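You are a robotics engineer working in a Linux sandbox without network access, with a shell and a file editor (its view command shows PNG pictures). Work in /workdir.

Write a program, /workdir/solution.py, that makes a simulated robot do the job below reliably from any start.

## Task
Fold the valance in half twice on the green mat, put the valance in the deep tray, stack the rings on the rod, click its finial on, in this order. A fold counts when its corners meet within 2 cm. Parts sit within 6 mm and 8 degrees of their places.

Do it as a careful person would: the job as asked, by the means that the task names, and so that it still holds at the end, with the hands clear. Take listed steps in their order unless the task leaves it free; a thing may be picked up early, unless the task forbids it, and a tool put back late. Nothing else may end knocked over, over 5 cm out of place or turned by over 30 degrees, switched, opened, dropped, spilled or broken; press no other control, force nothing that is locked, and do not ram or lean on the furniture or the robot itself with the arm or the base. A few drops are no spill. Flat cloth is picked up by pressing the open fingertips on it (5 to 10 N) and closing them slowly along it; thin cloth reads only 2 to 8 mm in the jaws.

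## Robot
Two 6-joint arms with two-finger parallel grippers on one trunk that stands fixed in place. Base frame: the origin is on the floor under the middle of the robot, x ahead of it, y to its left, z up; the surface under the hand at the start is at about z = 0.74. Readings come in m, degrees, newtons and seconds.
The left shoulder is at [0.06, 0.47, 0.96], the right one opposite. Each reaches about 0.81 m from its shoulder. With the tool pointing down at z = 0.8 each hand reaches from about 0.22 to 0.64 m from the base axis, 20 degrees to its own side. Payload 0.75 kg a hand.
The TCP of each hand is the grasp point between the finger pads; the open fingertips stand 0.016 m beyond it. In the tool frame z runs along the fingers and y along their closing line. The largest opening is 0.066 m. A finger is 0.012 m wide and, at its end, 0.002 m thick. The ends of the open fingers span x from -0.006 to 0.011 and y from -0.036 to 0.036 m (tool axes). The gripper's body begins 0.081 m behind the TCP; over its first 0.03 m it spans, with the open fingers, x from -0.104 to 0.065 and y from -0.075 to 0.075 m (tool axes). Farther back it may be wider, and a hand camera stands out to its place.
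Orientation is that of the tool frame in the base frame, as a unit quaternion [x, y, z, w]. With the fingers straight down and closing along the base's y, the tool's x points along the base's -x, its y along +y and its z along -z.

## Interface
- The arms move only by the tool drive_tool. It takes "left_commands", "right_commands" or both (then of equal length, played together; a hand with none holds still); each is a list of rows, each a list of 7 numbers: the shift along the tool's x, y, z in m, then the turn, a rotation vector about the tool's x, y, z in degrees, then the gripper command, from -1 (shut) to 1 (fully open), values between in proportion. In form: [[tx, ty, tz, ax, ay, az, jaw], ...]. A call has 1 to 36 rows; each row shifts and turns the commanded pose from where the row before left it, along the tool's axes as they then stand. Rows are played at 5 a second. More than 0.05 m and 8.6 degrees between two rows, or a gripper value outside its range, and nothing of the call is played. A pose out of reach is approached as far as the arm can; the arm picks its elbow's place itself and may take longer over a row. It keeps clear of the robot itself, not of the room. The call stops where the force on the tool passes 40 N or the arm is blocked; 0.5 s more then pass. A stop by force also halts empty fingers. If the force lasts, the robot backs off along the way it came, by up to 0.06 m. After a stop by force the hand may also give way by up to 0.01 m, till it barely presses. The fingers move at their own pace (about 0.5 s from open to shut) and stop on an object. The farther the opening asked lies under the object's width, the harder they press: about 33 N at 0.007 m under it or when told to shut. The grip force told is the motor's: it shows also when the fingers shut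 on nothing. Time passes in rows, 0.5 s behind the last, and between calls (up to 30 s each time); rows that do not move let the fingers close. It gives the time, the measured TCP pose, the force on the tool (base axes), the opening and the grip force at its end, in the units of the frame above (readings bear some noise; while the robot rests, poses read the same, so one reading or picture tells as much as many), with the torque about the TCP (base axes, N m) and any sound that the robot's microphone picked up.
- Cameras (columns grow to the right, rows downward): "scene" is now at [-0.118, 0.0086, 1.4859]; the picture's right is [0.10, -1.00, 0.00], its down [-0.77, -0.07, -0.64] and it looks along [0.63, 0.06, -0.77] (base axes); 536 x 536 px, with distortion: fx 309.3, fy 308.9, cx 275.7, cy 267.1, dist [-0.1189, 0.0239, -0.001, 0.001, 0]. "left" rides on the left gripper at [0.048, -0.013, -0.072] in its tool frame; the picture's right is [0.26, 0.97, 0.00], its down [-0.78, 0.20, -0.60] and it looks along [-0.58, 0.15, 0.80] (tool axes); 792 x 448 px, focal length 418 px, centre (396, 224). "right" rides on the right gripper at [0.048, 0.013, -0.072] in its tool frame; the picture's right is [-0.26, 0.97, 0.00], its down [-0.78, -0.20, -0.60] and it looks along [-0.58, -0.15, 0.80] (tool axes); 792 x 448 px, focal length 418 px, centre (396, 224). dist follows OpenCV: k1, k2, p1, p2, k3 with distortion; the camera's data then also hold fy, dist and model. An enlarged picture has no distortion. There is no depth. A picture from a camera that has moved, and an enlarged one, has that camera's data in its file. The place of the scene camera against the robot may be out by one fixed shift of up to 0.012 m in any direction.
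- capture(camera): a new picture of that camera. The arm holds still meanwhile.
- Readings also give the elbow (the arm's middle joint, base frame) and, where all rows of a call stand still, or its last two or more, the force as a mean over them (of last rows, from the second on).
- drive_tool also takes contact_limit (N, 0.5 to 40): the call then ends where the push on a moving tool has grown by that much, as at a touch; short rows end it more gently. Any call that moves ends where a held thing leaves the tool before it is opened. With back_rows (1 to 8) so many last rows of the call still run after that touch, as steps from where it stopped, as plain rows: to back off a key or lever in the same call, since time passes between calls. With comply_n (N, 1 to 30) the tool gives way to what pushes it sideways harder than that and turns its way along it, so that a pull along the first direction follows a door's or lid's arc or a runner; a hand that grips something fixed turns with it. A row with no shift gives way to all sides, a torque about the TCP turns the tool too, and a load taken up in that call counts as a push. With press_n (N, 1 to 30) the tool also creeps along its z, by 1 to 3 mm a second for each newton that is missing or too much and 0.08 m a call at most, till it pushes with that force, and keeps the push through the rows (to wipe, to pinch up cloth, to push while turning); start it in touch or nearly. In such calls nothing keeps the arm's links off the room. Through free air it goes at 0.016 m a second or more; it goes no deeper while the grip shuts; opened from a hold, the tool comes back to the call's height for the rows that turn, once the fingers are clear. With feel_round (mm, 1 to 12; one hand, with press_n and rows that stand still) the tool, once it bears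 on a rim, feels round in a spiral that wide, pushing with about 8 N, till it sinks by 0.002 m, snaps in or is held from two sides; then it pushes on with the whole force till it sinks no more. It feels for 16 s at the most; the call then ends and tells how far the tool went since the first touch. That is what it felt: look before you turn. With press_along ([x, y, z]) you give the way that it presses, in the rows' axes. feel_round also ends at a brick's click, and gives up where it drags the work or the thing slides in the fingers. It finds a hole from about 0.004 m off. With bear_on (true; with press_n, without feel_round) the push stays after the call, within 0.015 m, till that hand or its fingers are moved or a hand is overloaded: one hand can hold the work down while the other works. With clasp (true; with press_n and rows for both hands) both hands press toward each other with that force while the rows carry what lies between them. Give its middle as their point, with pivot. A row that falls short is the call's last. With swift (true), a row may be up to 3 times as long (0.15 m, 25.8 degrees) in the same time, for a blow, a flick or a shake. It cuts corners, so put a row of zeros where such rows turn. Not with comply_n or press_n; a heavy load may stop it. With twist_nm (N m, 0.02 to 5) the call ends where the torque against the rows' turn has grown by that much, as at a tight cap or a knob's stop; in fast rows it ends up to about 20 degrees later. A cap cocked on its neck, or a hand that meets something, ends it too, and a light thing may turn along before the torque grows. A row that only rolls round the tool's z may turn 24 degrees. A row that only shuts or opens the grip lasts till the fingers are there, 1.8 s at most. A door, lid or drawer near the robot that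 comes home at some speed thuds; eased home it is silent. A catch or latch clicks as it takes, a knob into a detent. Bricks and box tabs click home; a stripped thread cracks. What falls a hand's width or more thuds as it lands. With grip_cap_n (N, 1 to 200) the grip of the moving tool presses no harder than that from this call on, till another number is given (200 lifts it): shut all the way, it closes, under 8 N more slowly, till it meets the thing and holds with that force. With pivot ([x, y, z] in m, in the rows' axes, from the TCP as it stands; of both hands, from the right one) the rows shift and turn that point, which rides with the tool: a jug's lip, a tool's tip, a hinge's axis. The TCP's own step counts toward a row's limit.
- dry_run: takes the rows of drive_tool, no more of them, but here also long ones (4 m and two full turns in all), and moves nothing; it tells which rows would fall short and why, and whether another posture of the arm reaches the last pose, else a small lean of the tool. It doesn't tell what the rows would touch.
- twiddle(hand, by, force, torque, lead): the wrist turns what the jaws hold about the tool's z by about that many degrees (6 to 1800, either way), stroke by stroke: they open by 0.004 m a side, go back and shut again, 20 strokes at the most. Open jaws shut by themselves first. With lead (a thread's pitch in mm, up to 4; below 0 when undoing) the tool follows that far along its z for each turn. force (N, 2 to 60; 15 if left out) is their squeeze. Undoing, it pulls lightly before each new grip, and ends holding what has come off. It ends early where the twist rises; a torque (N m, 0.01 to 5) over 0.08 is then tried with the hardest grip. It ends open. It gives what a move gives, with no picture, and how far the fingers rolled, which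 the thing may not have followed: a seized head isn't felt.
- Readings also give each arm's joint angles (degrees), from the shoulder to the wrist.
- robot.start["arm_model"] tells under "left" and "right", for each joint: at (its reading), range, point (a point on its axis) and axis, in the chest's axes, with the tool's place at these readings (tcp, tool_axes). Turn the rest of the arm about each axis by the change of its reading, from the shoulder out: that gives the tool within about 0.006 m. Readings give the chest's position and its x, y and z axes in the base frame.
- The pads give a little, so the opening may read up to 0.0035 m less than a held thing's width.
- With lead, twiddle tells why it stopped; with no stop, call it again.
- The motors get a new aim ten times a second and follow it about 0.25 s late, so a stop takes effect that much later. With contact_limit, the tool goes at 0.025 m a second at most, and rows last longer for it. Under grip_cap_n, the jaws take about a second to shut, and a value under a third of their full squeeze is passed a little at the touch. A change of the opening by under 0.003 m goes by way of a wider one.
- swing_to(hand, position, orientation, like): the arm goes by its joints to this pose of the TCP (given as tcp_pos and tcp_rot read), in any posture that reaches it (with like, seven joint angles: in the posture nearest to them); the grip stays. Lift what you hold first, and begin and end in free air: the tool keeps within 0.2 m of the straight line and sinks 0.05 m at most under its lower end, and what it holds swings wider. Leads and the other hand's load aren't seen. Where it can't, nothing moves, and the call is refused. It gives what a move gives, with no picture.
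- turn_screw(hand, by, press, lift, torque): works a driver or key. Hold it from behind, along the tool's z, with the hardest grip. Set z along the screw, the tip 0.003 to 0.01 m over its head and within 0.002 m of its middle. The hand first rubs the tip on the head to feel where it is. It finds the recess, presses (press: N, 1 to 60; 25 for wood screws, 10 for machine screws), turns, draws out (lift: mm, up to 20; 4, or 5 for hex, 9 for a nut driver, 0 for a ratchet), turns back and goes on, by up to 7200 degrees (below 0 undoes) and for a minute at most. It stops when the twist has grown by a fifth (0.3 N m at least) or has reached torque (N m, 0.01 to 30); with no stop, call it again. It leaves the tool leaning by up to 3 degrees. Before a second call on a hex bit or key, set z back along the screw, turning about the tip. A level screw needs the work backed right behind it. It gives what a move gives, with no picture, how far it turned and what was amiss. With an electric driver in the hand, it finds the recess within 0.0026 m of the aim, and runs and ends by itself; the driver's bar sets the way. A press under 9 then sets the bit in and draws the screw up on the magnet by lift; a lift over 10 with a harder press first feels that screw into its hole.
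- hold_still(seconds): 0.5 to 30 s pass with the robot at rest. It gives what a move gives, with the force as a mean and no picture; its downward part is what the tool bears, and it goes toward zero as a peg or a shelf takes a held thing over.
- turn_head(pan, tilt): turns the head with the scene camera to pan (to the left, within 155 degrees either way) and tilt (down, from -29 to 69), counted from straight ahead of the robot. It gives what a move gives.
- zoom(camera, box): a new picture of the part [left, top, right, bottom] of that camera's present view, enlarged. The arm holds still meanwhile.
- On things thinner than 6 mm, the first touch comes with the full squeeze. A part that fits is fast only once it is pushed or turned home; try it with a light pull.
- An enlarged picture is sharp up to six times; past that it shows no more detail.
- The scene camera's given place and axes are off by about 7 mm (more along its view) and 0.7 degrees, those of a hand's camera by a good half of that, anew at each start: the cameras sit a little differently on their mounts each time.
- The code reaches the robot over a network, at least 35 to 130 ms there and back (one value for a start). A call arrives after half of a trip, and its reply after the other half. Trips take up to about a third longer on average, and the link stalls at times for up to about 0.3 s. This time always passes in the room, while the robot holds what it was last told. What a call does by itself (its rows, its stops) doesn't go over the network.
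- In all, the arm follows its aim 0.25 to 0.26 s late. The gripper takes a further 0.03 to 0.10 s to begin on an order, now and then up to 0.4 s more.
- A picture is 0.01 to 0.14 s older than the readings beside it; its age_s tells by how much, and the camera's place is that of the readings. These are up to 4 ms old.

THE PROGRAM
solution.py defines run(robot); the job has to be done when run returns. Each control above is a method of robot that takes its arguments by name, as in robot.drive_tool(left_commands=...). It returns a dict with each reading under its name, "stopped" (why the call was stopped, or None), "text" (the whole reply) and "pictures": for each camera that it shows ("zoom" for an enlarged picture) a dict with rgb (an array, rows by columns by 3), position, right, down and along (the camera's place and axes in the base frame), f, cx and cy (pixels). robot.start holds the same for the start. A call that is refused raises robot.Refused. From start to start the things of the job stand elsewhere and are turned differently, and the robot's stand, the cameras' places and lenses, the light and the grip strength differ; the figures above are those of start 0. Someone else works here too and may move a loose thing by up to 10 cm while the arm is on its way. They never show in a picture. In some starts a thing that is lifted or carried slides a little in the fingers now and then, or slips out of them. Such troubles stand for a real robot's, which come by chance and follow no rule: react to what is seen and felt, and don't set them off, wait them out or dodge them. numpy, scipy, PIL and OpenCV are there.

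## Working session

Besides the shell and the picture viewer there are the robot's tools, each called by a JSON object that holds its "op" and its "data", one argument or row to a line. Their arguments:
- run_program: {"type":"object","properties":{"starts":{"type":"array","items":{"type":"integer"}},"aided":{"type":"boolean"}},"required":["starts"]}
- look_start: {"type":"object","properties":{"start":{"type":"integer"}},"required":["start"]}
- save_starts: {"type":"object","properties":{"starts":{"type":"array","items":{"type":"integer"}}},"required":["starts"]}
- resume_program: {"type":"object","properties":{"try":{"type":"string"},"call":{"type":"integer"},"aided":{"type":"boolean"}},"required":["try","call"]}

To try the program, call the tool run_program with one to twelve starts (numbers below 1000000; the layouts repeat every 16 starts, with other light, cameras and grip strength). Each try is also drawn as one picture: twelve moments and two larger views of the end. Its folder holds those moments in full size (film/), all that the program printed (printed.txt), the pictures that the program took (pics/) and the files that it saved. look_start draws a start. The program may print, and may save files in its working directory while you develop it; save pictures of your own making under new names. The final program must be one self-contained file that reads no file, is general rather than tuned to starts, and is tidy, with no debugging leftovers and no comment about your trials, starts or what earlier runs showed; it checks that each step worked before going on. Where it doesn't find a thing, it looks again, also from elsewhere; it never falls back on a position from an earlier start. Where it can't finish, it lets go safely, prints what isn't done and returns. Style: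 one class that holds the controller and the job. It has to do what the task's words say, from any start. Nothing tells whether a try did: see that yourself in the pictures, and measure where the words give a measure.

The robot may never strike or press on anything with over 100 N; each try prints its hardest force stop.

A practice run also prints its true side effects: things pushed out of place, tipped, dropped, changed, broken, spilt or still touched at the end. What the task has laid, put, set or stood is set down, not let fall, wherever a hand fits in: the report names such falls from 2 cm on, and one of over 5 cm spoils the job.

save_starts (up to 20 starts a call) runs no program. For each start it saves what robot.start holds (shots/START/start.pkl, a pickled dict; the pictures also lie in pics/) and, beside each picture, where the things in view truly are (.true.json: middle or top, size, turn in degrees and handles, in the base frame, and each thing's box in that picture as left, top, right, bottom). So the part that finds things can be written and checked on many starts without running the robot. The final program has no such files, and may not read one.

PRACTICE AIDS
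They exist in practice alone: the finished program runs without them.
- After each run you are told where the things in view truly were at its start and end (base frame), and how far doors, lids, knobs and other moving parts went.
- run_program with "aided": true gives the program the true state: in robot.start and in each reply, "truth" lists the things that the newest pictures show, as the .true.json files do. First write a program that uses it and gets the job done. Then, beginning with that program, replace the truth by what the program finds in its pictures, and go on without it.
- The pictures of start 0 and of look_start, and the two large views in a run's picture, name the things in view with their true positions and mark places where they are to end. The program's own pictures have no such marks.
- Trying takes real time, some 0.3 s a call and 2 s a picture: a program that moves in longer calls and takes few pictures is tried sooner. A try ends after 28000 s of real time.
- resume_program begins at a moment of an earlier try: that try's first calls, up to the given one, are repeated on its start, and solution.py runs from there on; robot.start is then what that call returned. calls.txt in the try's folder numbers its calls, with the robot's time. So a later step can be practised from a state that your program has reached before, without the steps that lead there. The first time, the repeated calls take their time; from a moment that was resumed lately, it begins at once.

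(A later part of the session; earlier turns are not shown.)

View /workdir/v/t.png

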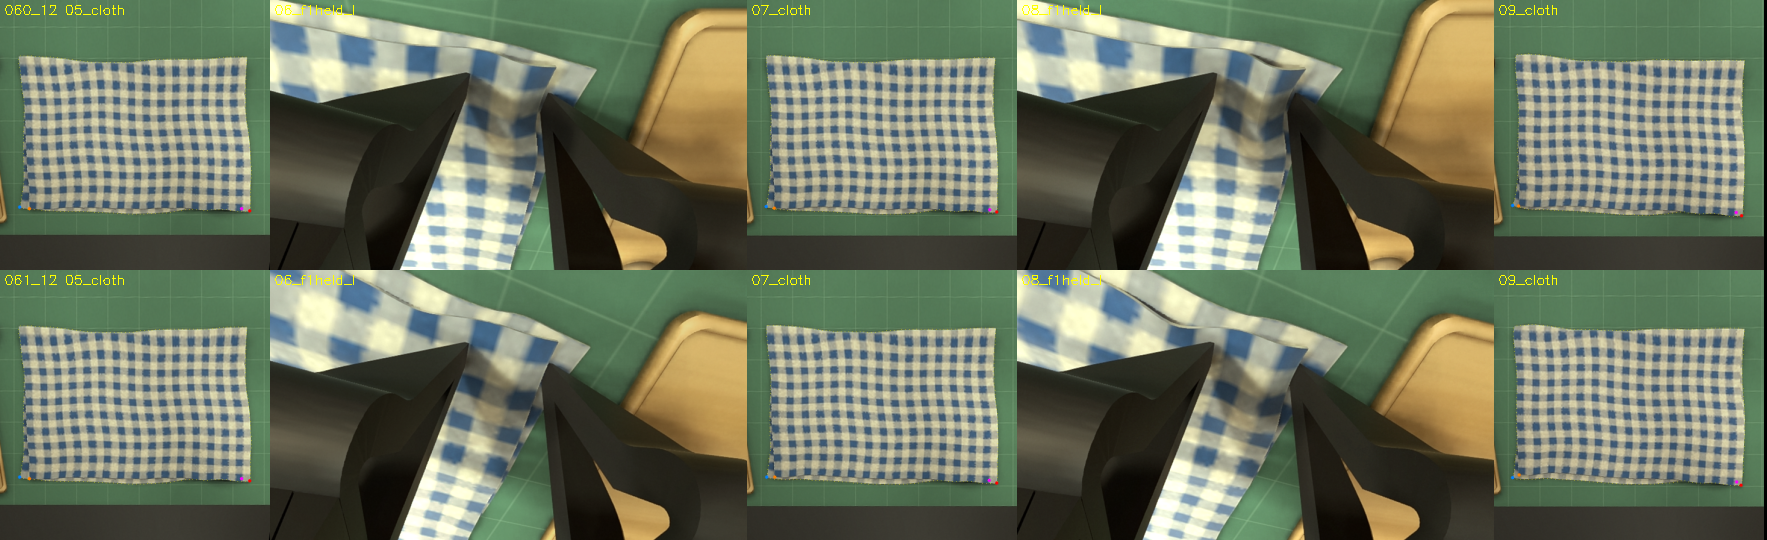

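```bash
cd /workdir; wc -l src/*.py dev.py; cat mk.sh; cat src/00_head.py src/60_cloth.py
```

```text
   68 src/00_head.py
   55 src/10_geom.py
  123 src/20_cam.py
   91 src/30_arm.py
  143 src/40_move.py
   58 src/50_look.py
  117 src/53_locate.py
  108 src/55_find.py
  226 src/60_cloth.py
  298 src/70_rings.py
   85 dev.py
 1372 total
#!/bin/bash
# mk.sh exp.py : development build
cd /workdir; cat src/[0-8]*.py dev.py $1 > solution.py; python3 -m py_compile solution.py
"""Open out and fold a valance, lay it in the deep tray, stack the rings on the rod, click the finial on.

All places are kept in the frame of the cutting mat, whose printed grid serves to correct the
cameras and, through the hand cameras, the arms.  Poses are 4 x 4 matrices; a hand's pose is that
of the point between its fingertips.
"""
import cv2
import numpy as np
from scipy import ndimage
from scipy.optimize import least_squares
from scipy.spatial.transform import Rotation

HANDS = ("left", "right")
UP = np.array([0.0, 0.0, 1.0])
MAT_Z = 0.74
MAT_RGB = np.array([85.0, 122.0, 88.0], np.float32)   # pictures are balanced to give the mat this colour
GRID = 0.05
MAX_GAP = 0.066
TIP = np.array([0.003, 0.0, 0.016])   # middle of the fingertips in the tool frame
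PRESS = 0.002                         # how far below the surface the fingertips are sent, for 5 to 10 N
REACH = 0.578                         # shoulder to wrist, with the elbow still a little bent
WRIST_BEND = np.radians(119)

VALANCE = np.array([0.477, 0.347])
RUMPLED = 0.96                        # part of its length that a rumpled edge spans
DEEP_TRAY = np.array([0.30, 0.24, 0.03])
RING_TRAY = np.array([0.21, 0.15, 0.009])
TRAY_FLOOR, TRAY_RIM = 0.005, 0.005
RING_RADIUS, RING_HEIGHT = 0.021, 0.0105
BASE_RADIUS, BASE_HEIGHT = 0.040, 0.0155
SHAFT_RADIUS, SHAFT_TOP, PEG_TOP = 0.0113, 0.078, 0.089
FINIAL = ((0.015, 0), (0.0167, 0.003), (0.017, 0.018), (0.0132, 0.027), (0.006, 0.031))   # radius and height
PARTS = {"ring": (RING_RADIUS, RING_HEIGHT / 2, 0.0008),   # radius, its height, and that of the fingertips
         "finial": (0.0165, 0.014, 0.0055)}
LIKE_ENOUGH = {"ring": 0.55, "finial": 0.5, "rod": 0.55, "deep tray": 0.8, "ring tray": 0.8}


class Failed(Exception):
    """A step could not be finished."""


class Slipped(Exception):
    """The cloth is not, or no longer, in both hands."""


class Job:
    def __init__(self, robot):
        self.robot = robot
        self.state = robot.start
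        self.phase = None                                  # where the grid's lines lie
        self.scene_error = np.eye(4)
        self.gains = {}
        self.stacked = 0
        self.misses = []
        self.shoulder, self.links = {}, {}
        for hand in HANDS:
            model = robot.start["arm_model"][hand]
            points = np.array([model["point"][i] for i in (1, 3, 5)] + [model["tcp"]])
            self.shoulder[hand] = points[0] + robot.start["chest position"]
            self.links[hand] = np.linalg.norm(np.diff(points, axis=0), axis=1)
        self.errors = {hand: np.zeros(19) for hand in HANDS}
        self.sightings = {hand: [] for hand in HANDS}
        self.tip_pixels = {}
        self.command = {hand: self.reading(hand) for hand in HANDS}
        self.goal = {hand: self.where(hand) for hand in HANDS}
        self.adrift = set(HANDS)                           # hands whose command isn't known exactly
        self.gap = {hand: MAX_GAP for hand in HANDS}


    # ------------------------------------------------------------------ handling cloth

    def across(self, hand, point, closing, height):
        """A pose at the point whose fingers close along this direction, leaning outward as needed."""
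        ahead = self.left_of(closing)
        ahead = ahead * np.sign(ahead @ (point - self.shoulder[hand][:2]))
        pose = self.downward(self.at(point, height), self.yaw_of(ahead))
        return self.reachable(hand, pose, -pose[:3, 1])

    def has_cloth(self, hand):
        return self.state[hand + "_finger_gap"] > 0.0008

    def come_down(self, poses, gap):
        """Bring the open hands down on these poses from above."""
        self.travel({hand: self.reachable(hand, self.shifted(pose, 0.1 * UP)) for hand, pose in poses.items()}, gap)
        self.move({hand: self.reachable(hand, self.shifted(pose, 0.03 * UP)) for hand, pose in poses.items()}, grip_cap_n=200)
        self.move(poses, speed=0.05)

    def rise(self, hands, height=0.1):
        self.move({hand: self.reachable(hand, self.pose(self.at(self.goal[hand][:3, 3], height), self.goal[hand][:3, :3]))
                   for hand in hands}, speed=0.12)
        for hand in hands:
            self.anchor(hand)

    def pinch(self, poses, gap=0.04):
        """Pleat up the cloth between the fingers at each hand's pose; a hand that gets none tries again, pressing harder."""
        for _ in range(3):
            self.come_down(poses, gap)
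            if not self.grip(poses, 0.003, 6):
                self.grip(poses, 0.003, 2)
            self.grip(poses, 0.0, 3, grip_cap_n=8)
            self.st('pinched',poses)
            poses = {hand: self.shifted(pose, -0.0015 * UP) for hand, pose in poses.items() if not self.has_cloth(hand)}
            if not poses:
                return
            self.rise(poses, 0.05)
        raise Slipped

    def scoop(self, holds, reach=0.032, tilt=np.radians(16)):
        """Slide one finger under a folded edge while the other comes over it; holds are (edge, way inward, yaw)."""
        def pose(hand, gap):
            edge, inward, yaw = holds[hand]
            axes = self.turn(tilt * np.cross(np.r_[inward, 0], UP)) @ self.downward(UP, yaw)[:3, :3]
            closing = axes[:, 1] * np.sign(axes[:2, 1] @ inward)
            lower = self.at(edge + (reach - 0.005 - gap * np.cos(tilt)) * inward, 0.002 * np.sin(tilt))
            lean = closing * np.sign(np.cross(lower - self.shoulder[hand], UP) @ closing)
            return self.reachable(hand, self.pose(lower + gap / 2 * closing, axes), lean)

        gaps = np.linspace(reach / np.cos(tilt), 0.006, 8)
        self.come_down({hand: pose(hand, gaps[0]) for hand in holds}, gaps[0])
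        if not self.play({hand: [(pose(hand, gap), gap) for gap in gaps[1:]] for hand in holds}):
            self.play({hand: [(pose(hand, gaps[-1]), gaps[-1])] * 2 for hand in holds})
        self.grip(holds, 0.0, 3, grip_cap_n=12)
        self.st('scooped')
        if not all(map(self.has_cloth, holds)):
            raise Slipped

    def take_hold(self, slack=0.0):
        """Note how the two hands hold the cloth, to carry it as on a bar.  Gives the bar's middle and direction."""
        left, right = (self.goal[hand][:2, 3] for hand in HANDS)
        heading = self.yaw_of(left - right) - 90
        self.span = np.linalg.norm(left - right) - slack
        self.hold = {hand: self.turn(-np.radians(heading) * UP) @ self.goal[hand][:3, :3] for hand in HANDS}
        return (left + right) / 2, heading

    def bar(self, heading, stations):
        """The hands' paths that take the bar, square to the heading, through (x, y, height) stations."""
        paths = {}
        for hand, side in zip(HANDS, (1, -1)):
            axes = self.turn(np.radians(heading) * UP) @ self.hold[hand]
            offset = side * self.span / 2 * self.left_of(self.heading(heading))
            paths[hand] = [self.reachable(hand, self.pose(self.at(offset + (x, y), height), axes)) for x, y, height in stations]
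        return paths

    def carry(self, heading, stations, speed=0.12, rest=0):
        if not self.move(self.bar(heading, stations), speed, rest=rest) or not all(map(self.has_cloth, HANDS)):
            raise Slipped
        for hand in HANDS:
            self.anchor(hand)

    def lay(self, heading, start, path, gap, sweep, speed=0.1):
        """Hang the cloth, lay it down along a path of (distance from start, height), and sweep the open fingers out of it."""
        stations = [(*(start + distance * self.heading(heading)), height) for distance, height in path + sweep]
        self.carry(heading, stations[:1], rest=4)
        self.snap('hang',start+0.2*self.heading(heading),0.8*P['snap'])
        self.carry(heading, stations[1:len(path)], speed)
        self.grip(HANDS, gap, 2)
        self.move(self.bar(heading, stations[len(path):]), speed=0.1)
        self.park(*HANDS)

    # ------------------------------------------------------------------ the valance

    def see_tray(self):
        """The deep tray's middle and the direction of its long side."""
        for centre, size in (((0.43, -0.28), 0.6), ((0.5, -0.2), 1.1)):
            tray = self.find_tray(self.scene_view(self.at(centre, 0), size), "deep tray", np.array(centre))
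            if tray is not None:
                return tray
        raise Failed("the deep tray is not to be seen")

    def choose_lane(self):
        """Where to fold: where both hands reach, left of the deep tray and beyond the mat's near edge."""
        centre, yaw = self.see_tray()
        left = centre[1] + np.abs(self.heading(yaw)[::-1]) @ DEEP_TRAY[:2] / 2
        self.lane = max(0.035, left + VALANCE[1] / 2 + 0.015)
        rgb, places = self.top_view(self.scene_view(self.at((0.3, 0), 0), 0.5), (0.3, 0), 0.4, pixel=0.002)
        self.near = max(0.25, places[self.is_mat(rgb).mean(axis=1) > 0.3, 0, 0].min(initial=0.3) + 0.018)
        self.note('lane',self.lane,self.near)

    def open_out(self):
        """Hang the valance by the ends of a short edge and lay it down flat, till it lies so.  Gives its outline."""
        for _ in range(6):
            outline = self.see_cloth((0.5, self.lane), 0.7)
            misfit, area = self.misfit(outline, VALANCE)
            self.note('flat?',misfit,area)
            if misfit < 0.045 and area > 0.9:
                return outline
            holds = self.flap_holds(outline)
            self.note(holds and [h[0]*1000 for h in holds.values()])
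            if holds is None:
                raise Failed('no flap')
            self.pinch({"left": self.across("left", *holds["left"], 0.002), "right": self.across("right", *holds["right"], -PRESS)}, 0.036)
            self.rise(HANDS, 0.08)
            self.take_hold()
            self.hold = {hand: self.downward(UP, yaw)[:3, :3] for hand, yaw in zip(HANDS, (-90, 90))}
            self.span = VALANCE[1] - 0.085
            self.carry(-30, [(0.4, self.lane, 0.25)], 0.2)
            self.span = VALANCE[1] - 0.072
            self.carry(0, [(0.3, self.lane, 0.48)], 0.2)
            self.span = VALANCE[1] - 0.062
            self.lay(0, np.array([0.275, self.lane]), [(-0.06, 0.5), (-0.04, 0.46), (0.055, 0.385), (0.275, 0.17), (0.385, 0.06), (0.425, 0.02)],
                     0.024, [(0.43, 0.07), (0.33, 0.15)], 0.15)
        raise Failed("the valance could not be opened out")

    def fold_first(self, outline):
        """Lift the valance by the middles of its long edges, so that it hangs double, and lay it down so."""
        corners = self.corners(outline)
        edges = {hand: self.along(outline, corners[index], way, VALANCE[0] / 2)
                 for hand, index, way in (("left", 3, -1), ("right", 0, 1))}
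        self.pinch({hand: self.across(hand, point + 0.016 * inward, self.left_of(inward), -PRESS)
                    for hand, (point, inward) in edges.items()})
        middle, _ = self.take_hold(-P['t1'])
        self.carry(0, [(middle[0] - 0.015, self.lane, 0.1)], 0.15)
        self.carry(0, [(middle[0] - 0.065, self.lane, 0.27)], 0.15)
        self.lay(0, np.array([self.near, self.lane]), [(-0.025, 0.25), (-0.01, 0.225), (0.1, 0.14), (0.2, 0.045), (0.23, 0.012), (0.23+P['d1'], 0.008)],
                 0.024, [(0.265+P['d1'], 0.02), (0.265+P['d1'], 0.1)], 0.12)

    def fold_second(self, outline):
        """Lift the double valance by the middles of its crease and of its lower layer's free edge, and lay it to the left."""
        corners = self.corners(outline)
        near, far = (self.along(outline, corners[start], 1, np.linalg.norm(corners[start] - corners[end]) / 2)[0]
                     for start, end in ((3, 0), (1, 2)))
        ahead = self.unit(far - near)
        near = near + P['left'] * self.left_of(ahead)

        def over(distance, height):
            return self.downward(self.at(near + distance * ahead, height), self.yaw_of(-ahead))

        self.come_down({"right": over(0.03, 0.001)}, 0.04)
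        self.move({"right": over(0.062, 0.001)}, speed=0.03)
        self.move({"right": over(0.062, 0.025)}, speed=0.1)
        self.pinch({"left": self.across("left", far - 0.018 * ahead, self.left_of(ahead), -PRESS), "right": over(0.015, -PRESS)})
        middle, heading = self.take_hold(-0.002)
        self.carry(heading, [(*middle, 0.1)])
        self.carry(-90, [(*middle, 0.2)])
        self.lay(-90, np.array([middle[0], self.lane + 0.157+P["d2"]]), [(-0.018, 0.185), (-0.006, 0.16), (0.072, 0.1), (0.132, 0.045), (0.162, 0.014), (0.162+P['d2'], 0.01)],
                 0.028, [(0.192+P['d2'], 0.025), (0.192+P['d2'], 0.1)])

    def even_up(self, hand, centre, floor):
        """Slide the top layer of the folded valance till its corner lies over the others.  Gives the outline."""
        for tries_left in (2, 1, 0):
            outline = self.see_cloth(centre, 0.4, floor + 0.003)
            corners = self.corners(outline)
            ahead = self.unit(corners[2] - corners[3])
            right = -self.left_of(ahead)
            score, top = self.top_corner(outline, floor + 0.008)
            inside = np.array([ahead, right]) @ (top - corners[3])
            self.note('top', round(score, 2), inside * 1000)
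            shift = (np.clip(inside, (-1, -1), (0.004, 0.008)) - inside) @ np.array([ahead, right])
            if score < 0.8 or np.linalg.norm(shift) < 0.003 or not tries_left:
                return outline
            point = top + 0.018 * ahead + 0.035 * right
            pose = self.across(hand, point, right, floor + P['h'])
            self.come_down({hand: pose}, 0.03)
            self.st('press', [hand])
            self.move({hand: self.shifted(pose, np.r_[shift + 0.003 * self.unit(shift), 0])}, speed=0.02, rest=1)
            self.rise([hand])
            self.park(hand)

    def slide_tray(self, start, end):
        """Grip the deep tray's left wall and slide the tray from one (middle, yaw) to another."""
        def wall(tray, height):
            point = tray[0] + (DEEP_TRAY[1] - TRAY_RIM) / 2 * self.left_of(self.heading(tray[1]))
            return self.downward(self.at(point, height), tray[1], 10)

        self.travel({"right": self.reachable("right", wall(start, 0.1))}, 0.02)
        self.move({"right": [wall(start, height) for height in (0.05, 0.019)]}, speed=0.08)
        self.grip(["right"], 0.0, 3, grip_cap_n=200)
        self.st('wall',['right'])
        self.move({"right": wall(end, 0.019)}, speed=0.1, rest=2)
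        self.grip(["right"], 0.018, 2)
        self.rise(["right"])
        self.park("right")

    def into_tray(self, outline):
        corners = self.corners(outline)
        crease = (corners[0] + corners[1]) / 2
        home = self.see_tray()
        self.slide_tray(home, (crease - (0, 0.035 + DEEP_TRAY[1] / 2), 0))
        tray = self.see_tray()
        self.note('tray',home,tray)
        inward = self.left_of(self.unit(corners[1] - corners[0]))
        length = np.linalg.norm(corners[1] - corners[0])
        holds = {}
        for hand, distance, way in (("left", 0.02, 1), ("right", length - 0.022, -1)):
            holds[hand] = (self.along(outline, corners[0], 1, distance)[0], inward, self.yaw_of(way * self.left_of(inward)))
        self.scoop(holds)
        middle, heading = self.take_hold()
        self.hold = {hand: self.downward(UP, yaw)[:3, :3] for hand, yaw in zip(HANDS, (90, -90))}
        self.carry(90, [(middle[0], middle[1] + 0.01, 0.08)])
        self.carry(90, [(middle[0], middle[1] + 0.07, 0.18), (middle[0], middle[1] + 0.05, 0.23), (tray[0][0], tray[0][1] + 0.09, 0.23)])
        self.lay(90, tray[0], [(0.09, 0.2), (0.08, 0.172), (0.015, 0.11), (-0.04, 0.055), (-0.065, 0.021), (-0.075, 0.017)], 0.024, [(-0.088, 0.04), (-0.088, 0.1)])
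        self.see_cloth(tray[0], 0.4, 0.008)
        self.slide_tray(self.see_tray(), home)
        return home
```

```bash
cd /workdir; cat src/40_move.py src/55_find.py; cat dev.py; cat e37.py; cat e40.py
```

```text
    # ------------------------------------------------------------------ moving

    def joint_change(self, joints, start, end):
        """The small turns of the joints that take the tool from start to end."""
        columns = [np.r_[np.cross(axis, start[:3, 3] - point), axis] for axis, point in joints]
        motion = np.r_[end[:3, 3] - start[:3, 3], self.turn_of(end[:3, :3] @ start[:3, :3].T)]
        return np.linalg.lstsq(np.transpose(columns), motion, rcond=3e-3)[0]

    @staticmethod
    def slack(joints):
        """How far each joint rests from its command after turning forward, and after turning back."""
        weight = joints[5][1] + 0.1 * joints[5][0]
        arm, forearm = (np.linalg.norm((weight - joints[index][1])[:2]) for index in (1, 2))
        sag = [0, min(2.8 * arm - 0.24, 1.2), np.clip(7.7 * forearm - 1.5, 0.4, 1.4), 0, 0, 0.05]
        friction = [np.interp(arm, (0.35, 0.6), (0.35, 0.15)), min(0.1 + 1.3 * arm, 0.78), 0.5, 0.2, 0.18, 0.35]
        return np.radians(np.subtract(sag, friction)), np.radians(np.add(sag, friction))

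    def commands(self, hand, poses, insist):
        """Commands that lead the poses by as much as the joints will stay behind."""
        last, command, commands = self.reading(hand), self.command[hand], []
        lag = self.joint_change(self.joints(hand, last), command, last)
        for pose in poses:
            if pose is not None:
                wanted = self.command_for(hand, pose)
                joints = self.joints(hand, wanted)
                low, high = self.slack(joints)
                if insist:
                    low, high = np.minimum(low, lag), np.maximum(high, lag)
                lag = np.clip(lag - 8 * self.joint_change(joints, last, wanted), low, high)
                led = self.arm_error(hand, joints, np.r_[-lag, np.zeros(13)]) @ wanted
                length, angle = self.apart(command, led)
                last, command = wanted, self.between(command, led, 1 / max(1, length / 0.049, angle / 8.4))
            commands.append(command)
        return commands

    def row(self, start, end, gap):
        shift = start[:3, :3].T @ (end[:3, 3] - start[:3, 3])
        turn = np.degrees(self.turn_of(start[:3, :3].T @ end[:3, :3]))
        return [float(value) for value in (*shift, *turn, np.clip(2 * gap / MAX_GAP - 1, -1, 1))]

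    def play(self, steps, insist=False, **options):
        """Play one call of (pose, gap) steps for each hand named; no pose holds still.  True if it ran to its end."""
        rows, ends = {}, {}
        for hand, own in steps.items():
            poses, gaps = zip(*own)
            commands = [self.command[hand]] + self.commands(hand, poses, insist)
            rows[hand + "_commands"] = [self.row(*step) for step in zip(commands, commands[1:], gaps)]
            ends[hand] = commands[-1]
        self.state = self.robot.drive_tool(**rows, **options)
        whole = not self.state["stopped"] and "out of reach" not in self.state["text"]
        for hand, own in steps.items():
            self.gap[hand] = own[-1][1]
            if whole and "press_n" not in options:
                self.command[hand] = ends[hand]
                self.goal[hand] = ([self.goal[hand]] + [pose for pose, _ in own if pose is not None])[-1]
            else:
                self.command[hand], self.goal[hand] = self.reading(hand), self.where(hand)
                self.adrift.add(hand)
        return whole

    def move(self, paths, speed=0.2, gap=None, rest=0, **options):
        """Take the hands together through their lists of poses, the jaws going to gap on the way."""
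        poses = {hand: [self.goal[hand]] + (path if isinstance(path, list) else [path]) for hand, path in paths.items()}
        steps = {hand: [] for hand in paths}
        for leg in range(len(next(iter(poses.values()))) - 1):
            length, angle = np.max([self.apart(*own[leg:leg + 2]) for own in poses.values()], axis=0)
            count = int(np.ceil(max(1, angle / 7.5, 5 * length / speed) - 1e-3))
            for hand, own in poses.items():
                steps[hand] += [(self.between(own[leg], own[leg + 1], (index + 1) / count),
                                 self.gap[hand] if gap is None else gap) for index in range(count)]
        steps = {hand: own + own[-1:] * rest for hand, own in steps.items()}
        for first in range(0, len(next(iter(steps.values()))), 36):
            if not self.play({hand: own[first:first + 36] for hand, own in steps.items()}, **options):
                return False
        return True

    def settle(self, hands, within=0.001, tries=3):
        """Take out what the joints' friction has left between the hands and their goals."""
        for _ in range(tries):
            off = [hand for hand in hands if self.apart(self.where(hand), self.goal[hand])[0] > within]
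            if not off:
                break
            self.play({hand: [(self.goal[hand], self.gap[hand])] for hand in off}, insist=True)

    def grip(self, hands, gap, rows=1, **options):
        """Bring the jaws to this gap, evenly over so many rows."""
        return self.play({hand: [(None, own) for own in np.linspace(self.gap[hand], gap, rows + 1)[1:]]
                          for hand in hands}, **options)

    def anchor(self, hand):
        """After a stop the robot's command isn't known exactly; in free air, set it anew."""
        if hand in self.adrift:
            command = self.command_for(hand, self.goal[hand])
            self.state = self.robot.swing_to(hand=hand, position=command[:3, 3].tolist(),
                                             orientation=Rotation.from_matrix(command[:3, :3]).as_quat().tolist(),
                                             like=list(map(float, self.state[hand + "_joint angles"])))
            self.command[hand] = command
            self.adrift.remove(hand)

    def can_reach(self, hand, poses):
        commands = [self.command[hand]] + [self.command_for(hand, pose) for pose in poses]
        rows = [self.row(*step, self.gap[hand]) for step in zip(commands, commands[1:])]
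        return "every row is in reach" in self.robot.dry_run(**{hand + "_commands": rows})


    def bearing(self, hand, place):
        return self.yaw_of(place[:2] - self.shoulder[hand][:2])

    def wrist_span(self, hand, pose):
        return np.linalg.norm(pose[:3, 3] - (self.links[hand][2] + TIP[2]) * pose[:3, 2] - self.shoulder[hand])

    def reachable(self, hand, pose, axis=None):
        """The pose, leaning about a level axis by as much as the arm needs to reach it; near the trunk, only sideways."""
        if axis is None:
            outward = (pose[:3, 3] - self.shoulder[hand]) * (np.clip(10 * pose[0, 3] - 3, 0, 1), 1, 0)
            axis = self.unit(np.cross(outward, UP))
        for lean in np.radians(np.arange(0, 65, 1)):
            leaning = self.pose(pose[:3, 3], self.turn(lean * axis) @ pose[:3, :3])
            forearm = self.joints(hand, leaning @ self.pose(-TIP))[3][0]
            if self.wrist_span(hand, leaning) <= REACH and forearm @ leaning[:3, 2] > np.cos(WRIST_BEND):
                break
        return leaning

    def travel(self, poses, gap=None):
        """Go through free air to these poses, turning each wrist the way round that its range allows."""
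        paths = {}
        for hand, pose in poses.items():
            ends = self.goal[hand], pose
            twists = [(self.yaw_of(-end[:, 0]) - self.bearing(hand, end[:3, 3]) + 180) % 360 - 180 for end in ends]
            middle = self.between(*ends, 0.5)
            if abs(twists[1] - twists[0]) > 60:
                middle = self.downward(middle[:3, 3], self.bearing(hand, middle[:3, 3]) + np.mean(twists))
            paths[hand] = [self.reachable(hand, middle), pose]
        self.move(paths, speed=0.25, gap=gap)
        for hand in poses:
            self.anchor(hand)

    def rest_pose(self, hand):
        side = 1 if hand == "left" else -1
        return self.downward(self.at((0.24, 0.44 * side), 0.3), -15 * side)

    def park(self, *hands):
        self.travel({hand: self.rest_pose(hand) for hand in hands})

    # ------------------------------------------------------------------ finding the valance

    @staticmethod
    def disc(radius):
        return cv2.getStructuringElement(cv2.MORPH_ELLIPSE, (2 * int(radius) + 1,) * 2)

    def cloth_mask(self, rgb):
        """The valance in a top view: blue checks and the pale ones next to them."""
        red, green, blue = np.exp(self.colours(rgb))
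        checks = ndimage.binary_opening((blue > 1.22 * red) & (blue > 1.22 * green), iterations=2)
        mask = (green ** 2 < 0.8 * red * blue) & (blue > 0.68 * red) & ((blue > 0.7) | (blue > 1.3 * red))
        mask &= ndimage.distance_transform_edt(~checks) < 24
        labels, count = ndimage.label(ndimage.binary_opening(ndimage.binary_fill_holes(mask)))
        if not count or checks.sum() < 300:
            return None
        return labels == 1 + np.argmax(ndimage.sum(checks, labels, np.arange(count) + 1))

    def see_cloth(self, centre, size, height=0.003):
        """The valance's outline, counterclockwise; if it isn't wholly within size of centre, look wider."""
        for centre, size in ((centre, size), ((0.5, 0.0), 1.1)):
            view = self.scene_view(self.at(centre, 0), size)
            rgb, places = self.top_view(view, centre, size, height)
            mask = self.cloth_mask(rgb)
            if mask is not None and not (mask[[0, -1]].any() or mask[:, [0, -1]].any()):
                break
        if mask is None:
            raise Failed("the valance is not in view")
        self.cloth_view = view
        contour = max(cv2.findContours(mask.astype(np.uint8), cv2.RETR_EXTERNAL, cv2.CHAIN_APPROX_NONE)[0], key=len)
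        return places[contour[:, 0, 1], contour[:, 0, 0]]

    def extreme(self, outline, direction):
        """The tip of an outline in this direction."""
        score = outline @ self.unit(direction)
        return outline[score > score.max() - 0.0015].mean(axis=0) + 0.001 * self.unit(direction)

    def corners(self, outline):
        """Near right, far right, far left and near left corner of an outline that is roughly a rectangle."""
        ahead = self.heading((cv2.minAreaRect(np.float32(outline))[2] + 45) % 90 - 45)
        return np.array([self.extreme(outline, x * ahead + y * self.left_of(ahead))
                         for x, y in ((-1, -1), (1, -1), (1, 1), (-1, 1))])

    def misfit(self, outline, size):
        """By how much the outline's sides differ at most from those of a rectangle of this size, and the part of its area."""
        corners = self.corners(outline)
        sides = np.linalg.norm(np.roll(corners, -1, axis=0) - corners, axis=1)
        return np.abs(sides - np.tile(size, 2)).max(), cv2.contourArea(np.float32(outline)) / np.prod(size)

    def along(self, outline, corner, way, distance):
        """The point at this distance from a corner along the outline, counterclockwise or not, and the way inward there."""
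        line = np.roll(outline, -np.linalg.norm(outline - corner, axis=1).argmin(), axis=0)
        line = np.roll(line[::-1], 1, axis=0) if way < 0 else line
        line = ndimage.gaussian_filter1d(line[:len(line) // 2], 8, axis=0, mode="nearest")
        line[0] = corner
        lengths = np.r_[0, np.cumsum(np.linalg.norm(np.diff(line, axis=0), axis=1))]
        before, point, after = np.transpose([np.interp(distance + np.array([-0.03, 0, 0.03]), lengths, part) for part in line.T])
        return point, way * self.left_of(self.unit(after - before))

    def flap_holds(self, outline):
        """Where to pinch both ends of a short edge whose one corner is folded over, as (point, closing direction), or None."""
        hull = cv2.convexHull(np.float32(outline))[:, 0].astype(float)
        spans = np.linalg.norm(hull[:, None] - hull, axis=2)
        free, opposite = sorted(hull[list(np.unravel_index(spans.argmax(), spans.shape))], key=lambda end: end[1])
        beside = self.left_of(opposite - free)
        crease_end, other_crease = self.extreme(outline, -beside), self.extreme(outline, beside)
        crease_start = self.extreme(outline, self.left_of(free - crease_end))
        short, long = RUMPLED * VALANCE[::-1] - np.linalg.norm([crease_start - free, crease_end - opposite], axis=1)
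        crease = np.linalg.norm(crease_end - crease_start)
        if min(short, long) < 0.08 or abs(np.hypot(short, long) - crease) > 0.04:
            return None
        way, foot = self.unit(crease_end - crease_start), (crease ** 2 + short ** 2 - long ** 2) / (2 * crease)
        tip = crease_start + foot * way + np.sqrt(short ** 2 - foot ** 2) * self.left_of(way)
        holds = {}
        for hand, corner, ends, (inset, margin) in (("left", tip, (crease_end, crease_start), (0.032, 0.023)),
                                                    ("right", free, (other_crease, crease_start), (0.024, 0.028))):
            lengthwise, crosswise = (self.unit(end - corner) for end in ends)
            holds[hand] = (corner + inset * lengthwise + margin * crosswise, lengthwise)
        return holds

    def checks(self, corner, yaw, low, high, height):
        """The cloth's checks as last seen, from low to high millimetres inside the near left corner."""
        ahead, steps = self.heading(yaw), np.arange(low, high) / 1000
        places = corner + steps[:, None, None] * ahead - steps[:, None] * self.left_of(ahead)
        pixels = np.float32(self.project(self.cloth_view, np.dstack([places, np.full(places.shape[:2], MAT_Z + height)])))
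        red, _, blue = self.colours(cv2.remap(self.cloth_view["rgb"], pixels[..., 0], pixels[..., 1], cv2.INTER_LINEAR))
        return blue - red

    def learn_corner(self, outline):
        """Note how the checks lie at the flat valance's near left corner, which stays on top in both folds."""
        corners = self.corners(outline)
        self.corner_checks = self.checks(corners[3], self.yaw_of(corners[2] - corners[3]), 3, 45, 0.002)

    def bare_strip(self, edge, ahead):
        """How far the top layer's near edge lies behind this point of the outline, by its checks."""
        scores = cv2.matchTemplate(self.checks(edge + 0.035 * self.left_of(ahead), self.yaw_of(ahead), 1, 66, 0.004),
                                   self.corner_checks, cv2.TM_CCOEFF_NORMED)
        return (cv2.minMaxLoc(scores)[3][1] - 2) / 1000

    def top_corner(self, outline, height):
        """Where the top layer's corner lies, by its checks; it may lie inside the outline by nearly one repeat of them."""
        corners, matches = self.corners(outline), []
        for yaw in self.yaw_of(corners[2] - corners[3]) + np.arange(-12, 13, 3):
            scores = cv2.matchTemplate(self.checks(corners[3], yaw, -2, 70, height), self.corner_checks, cv2.TM_CCOEFF_NORMED)
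            _, score, _, (right, ahead) = cv2.minMaxLoc(scores)
            inside = (ahead - 5) * self.heading(yaw) - (right - 5) * self.left_of(self.heading(yaw))
            matches.append((score, corners[3] + inside / 1000))
        return max(matches, key=lambda match: match[0])

# ---- development harness
import pickle, time, os
np.set_printoptions(precision=1, suppress=True, linewidth=200)
class Spy:
    def __init__(s, r, n=0): s.r=r; s.n=n; s.start=r.start; s.Refused=r.Refused; s.last=r.start
    def __getattr__(s, k):
        f=getattr(s.r,k)
        def g(**kw):
            s.n+=1; s.last=f(**kw); return s.last
        return g
class Dev(Job):
    verbose=False
    def play(self, steps, **o):
        ok=super().play(steps, **o)
        if self.verbose or not ok:
            for h in steps:
                w=self.where(h); g=[p for p,_ in steps[h] if p is not None]; g=g[-1] if g else w
                self.note(f"{'' if ok else 'STOP '}#{self.robot.n} t={self.state['t']:.0f} {h[0]} n={len(steps[h])} at",(w[:3,3]-[0,0,MAT_Z])*1000,'err',(w-g)[:3,3]*1000,np.degrees(self.turn_of(w[:3,:3]@g[:3,:3].T)),'F',self.state[h+'_contact_force'],f"gap {self.state[h+'_finger_gap']*1000:.1f} {self.state[h+'_grasp_force']}",o or '',self.state['stopped'] or '')
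        extra=[l for l in self.state['text'].split('\n') if not l.startswith(('t:','left_','right_','chest','head pan','left joints allow','right joints allow','stops so far','stopped in'))]
        if extra: self.note('    TEXT',extra)
        if 'out of reach' in self.state['text']: print('OUT OF REACH',self.robot.n)
        return ok
    def checkpoint(self,name):
        d={k:v for k,v in self.__dict__.items() if k not in('robot',)}
        d['_n']=self.robot.n
        pickle.dump(d,open(f'ck_{name}.pkl','wb')); self.note('CHECKPOINT',name,'call',self.robot.n,'t',self.state['t'])
    @classmethod
    def restore(cls,robot,path):
        d=pickle.load(open(path,'rb')); j=cls.__new__(cls); j.robot=Spy(robot,d.pop('_n')); j.__dict__.update(d); return j
    def truth(self,name='valance'):
        return [t for t in self.robot.last.get('truth',[]) if t['name']==name]
    def off(self):
        return np.r_[(self.phase-[0.002,0.0275]+0.025)%0.05-0.025,0]
    def tc(self,label=''):
        t=self.truth()
        if not t: return None
        c=np.array(t[0]['own_corners'])+self.off(); d=lambda a,b:round(np.linalg.norm(c[a]-c[b])*1000)
        self.note('TRUTH',label,((c-[0,0,MAT_Z])*1000).round().astype(int).tolist(),'top',t[0]['top_z'],'open',t[0].get('lies_open'),'gaps',[d(*p) for p in((0,1),(2,3),(0,2),(0,3),(1,2),(1,3))])
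        return c
    def keep(self,name,v):
        cv2.imwrite(f's{self.shots:02d}_{name}.png',np.clip(v['rgb'],0,255).astype(np.uint8)[...,::-1]); pickle.dump((v,self.robot.last.get('truth'),self.off()),open(f's{self.shots:02d}_{name}.pkl','wb'))
    def snap(self,name,centre=(0.45,0.05),size=0.7,hands=()):
        self.shots=getattr(self,'shots',0)+1
        if size: self.keep(name,self.scene_view(self.at(centre,0),size)); self.tc(name)
        for h in hands: self.keep(name+'_'+h[0],self.hand_view(h,learn=False))
    def scene_view(self,*a):
        self.lastview=super().scene_view(*a); return self.lastview
    def see_cloth(self,centre,size,height=0.003):
        o=super().see_cloth(centre,size,height); self.shots=getattr(self,'shots',0)+1
        pickle.dump((self.lastview,self.robot.last.get('truth'),self.off()),open(f's{self.shots:02d}_cloth.pkl','wb'))
        m=(o.min(0)+o.max(0))/2; S=(o.max(0)-o.min(0)).max()+0.06; px=S/500
        rgb,pl=self.top_view(self.lastview,m,S,height,px); im=np.clip(rgb,0,255).astype(np.uint8)[...,::-1].copy()
        P=lambda p:np.int32(np.round((pl[0,0]-p[...,:2])[...,::-1]/px))
        for p in P(o[::6]): im[p[1],p[0]]=(0,255,255)
        c=self.tc(getattr(self,'stage','cloth'))
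        for i,p in enumerate([] if c is None else c): cv2.circle(im,tuple(P(p)),3,[(0,0,255),(255,0,255),(255,128,0),(0,128,255)][i],-1)
        cv2.imwrite(f's{self.shots:02d}_cloth.png',im); self.note('corners',(self.corners(o)*1000).round().tolist())
        return o
    def report(self):
        for h in HANDS:
            e=self.errors[h]; self.note(h,len(self.sightings[h]),h in self.tip_pixels,np.degrees(e[:6]),e[6:9]*1e3,np.degrees(e[9:11]),e[11:13]*1e3,e[13:16]*1e3,np.degrees(e[16:]))
        self.note('phase',self.phase*1000,'scene',self.head['pose'][:3,:3]@self.scene_error[:3,3]*1000,np.degrees(self.turn_of(self.scene_error[:3,:3])))
    def st(self,l,hands=HANDS):
        self.note(l,f"#{self.robot.n} t={self.state['t']:.0f}",[(h[0],((self.where(h)[:3,3]-[0,0,MAT_Z])*1000).round().tolist(),self.state[h+'_contact_force'][2],round(self.state[h+'_finger_gap']*1000,1),self.state[h+'_grasp_force']) for h in hands])
    def dbg(self,kind,view,hand,held,foot,rod):
        T=lambda n:[np.array(t['centre'])+self.off() for t in self.truth(n)]
        tr=T('curtain ring' if kind=='ring' else 'ball finial'); 
        self.note('aim',kind,'moved in hand',((foot-(hand@held)[:3,3])*1000),'gap',round(self.state['left_finger_gap']*1000,1),end=' ')
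        if tr:
            t=max(tr,key=lambda p:p[2]); self.note('err',(foot-t+[0,0,0.005 if kind=='ring' else 0.0155])*1000,'tilt',max(self.truth('curtain ring' if kind=='ring' else 'ball finial'),key=lambda t:t['centre'][2])['tilt'],end=' ')
        if rod is not None and T('curtain ring rod'): self.note('rod err',(rod-T('curtain ring rod')[0][:2])*1000,end=' ')
        self.note('')
    def dbh(self,kind,view,place):
        f=self.locate(view,kind,place,0.02,self.floor_at(place))
        tr=[np.array(t['centre'])+self.off() for t in self.truth('curtain ring' if kind=='ring' else 'ball finial')]
        if f and tr: self.note('hover',kind,round(f[0][0],2),min((f[0][1]-t[:2] for t in tr),key=np.linalg.norm)*1000)
    def note(self,*a,**k):
        print(*a,**k,file=open('log.txt','a'))
P=dict(t1=0.004,d1=0.001,d2=0.001,left=0.0,h=0.002,snap=0)
def variant(*options):
    import fcntl
    with open('/workdir/v/variant.txt','r+') as f:
        fcntl.flock(f,fcntl.LOCK_EX); k=int(f.read()); f.seek(0); f.write(str(k+1))
    print('variant',options[k%len(options)],file=open('log.txt','a')); return options[k%len(options)]
def run(robot):
    P.update(variant({},dict(t1=0.009,d1=0.015,d2=0.015,left=0.005),dict(d1=0.015,d2=0.015,h=0.0),dict(t1=0.009,left=0.005,h=0.0)))
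    j=Dev(Spy(robot))
    try:
        j.calibrate(); j.choose_lane(); j.checkpoint('cal')
        j.stage='open'; o=j.open_out(); j.learn_corner(o); j.checkpoint('flat'); j.fold_first(o); j.checkpoint('fold1')
        j.stage='f1'; o=j.see_cloth((0.38,j.lane),0.5); j.fold_second(o); j.checkpoint('fold2')
        j.stage='f2'; o=j.even_up('left',(0.38,j.lane+0.08),0.0); j.checkpoint('even')
        j.stage='in'; home=j.into_tray(o); j.checkpoint('tray')
        j.stage='home'; j.even_up('right',home[0],TRAY_FLOOR)
    except (Failed,Slipped) as e: j.note('FAILED',repr(e)); j.snap('failed',hands=HANDS)
def run(robot):
    V=variant(dict(dx=0.0,dy=0.010,at=0.02),dict(dx=0.007,dy=0.010,at=0.02),dict(dx=0.0,dy=0.010,at=0.08))
    j=Dev.restore(robot,'/workdir/runs/053_start12/ck_fold1.pkl'); self=j
    def look():
        outline=j.see_cloth((0.38,j.lane),0.5)
        corners = self.corners(outline)
        near, far = (self.along(outline, corners[start], 1, np.linalg.norm(corners[start] - corners[end]) / 2)[0] for start, end in ((3, 0), (1, 2)))
        ahead = self.unit(far - near)
        bare=j.bare_strip(near,ahead); s,top=j.top_corner(outline,0.004); j.note('near',near*1000,'bare',bare,'top',(top-corners[3])*1000)
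        return outline,corners
    j.stage='f1'; outline,corners=look()
    for n in range(2):
        edge,inward=j.along(outline,corners[3],-1,V['at']); ahead=j.left_of(inward)
        pin=edge+0.005*inward
        def pose(dx,dy):
            span=(0.044-dy)*inward+dx*ahead
            return j.across('left',pin+span/2,j.unit(span),-PRESS),np.linalg.norm(span)-0.002
        p,g=pose(0,0); j.come_down({'left':p},g); j.st('on',['left'])
        j.play({'left':[pose(V['dx']*k,V['dy']*k) for k in (1/3,2/3,1,1)]}); j.st('dragged',['left']); j.snap('f1held',(0.38,j.lane),0.5,['left'])
        j.rise(['left']); j.park('left')
        j.stage='f1'+'bc'[n]; outline,corners=look()
```

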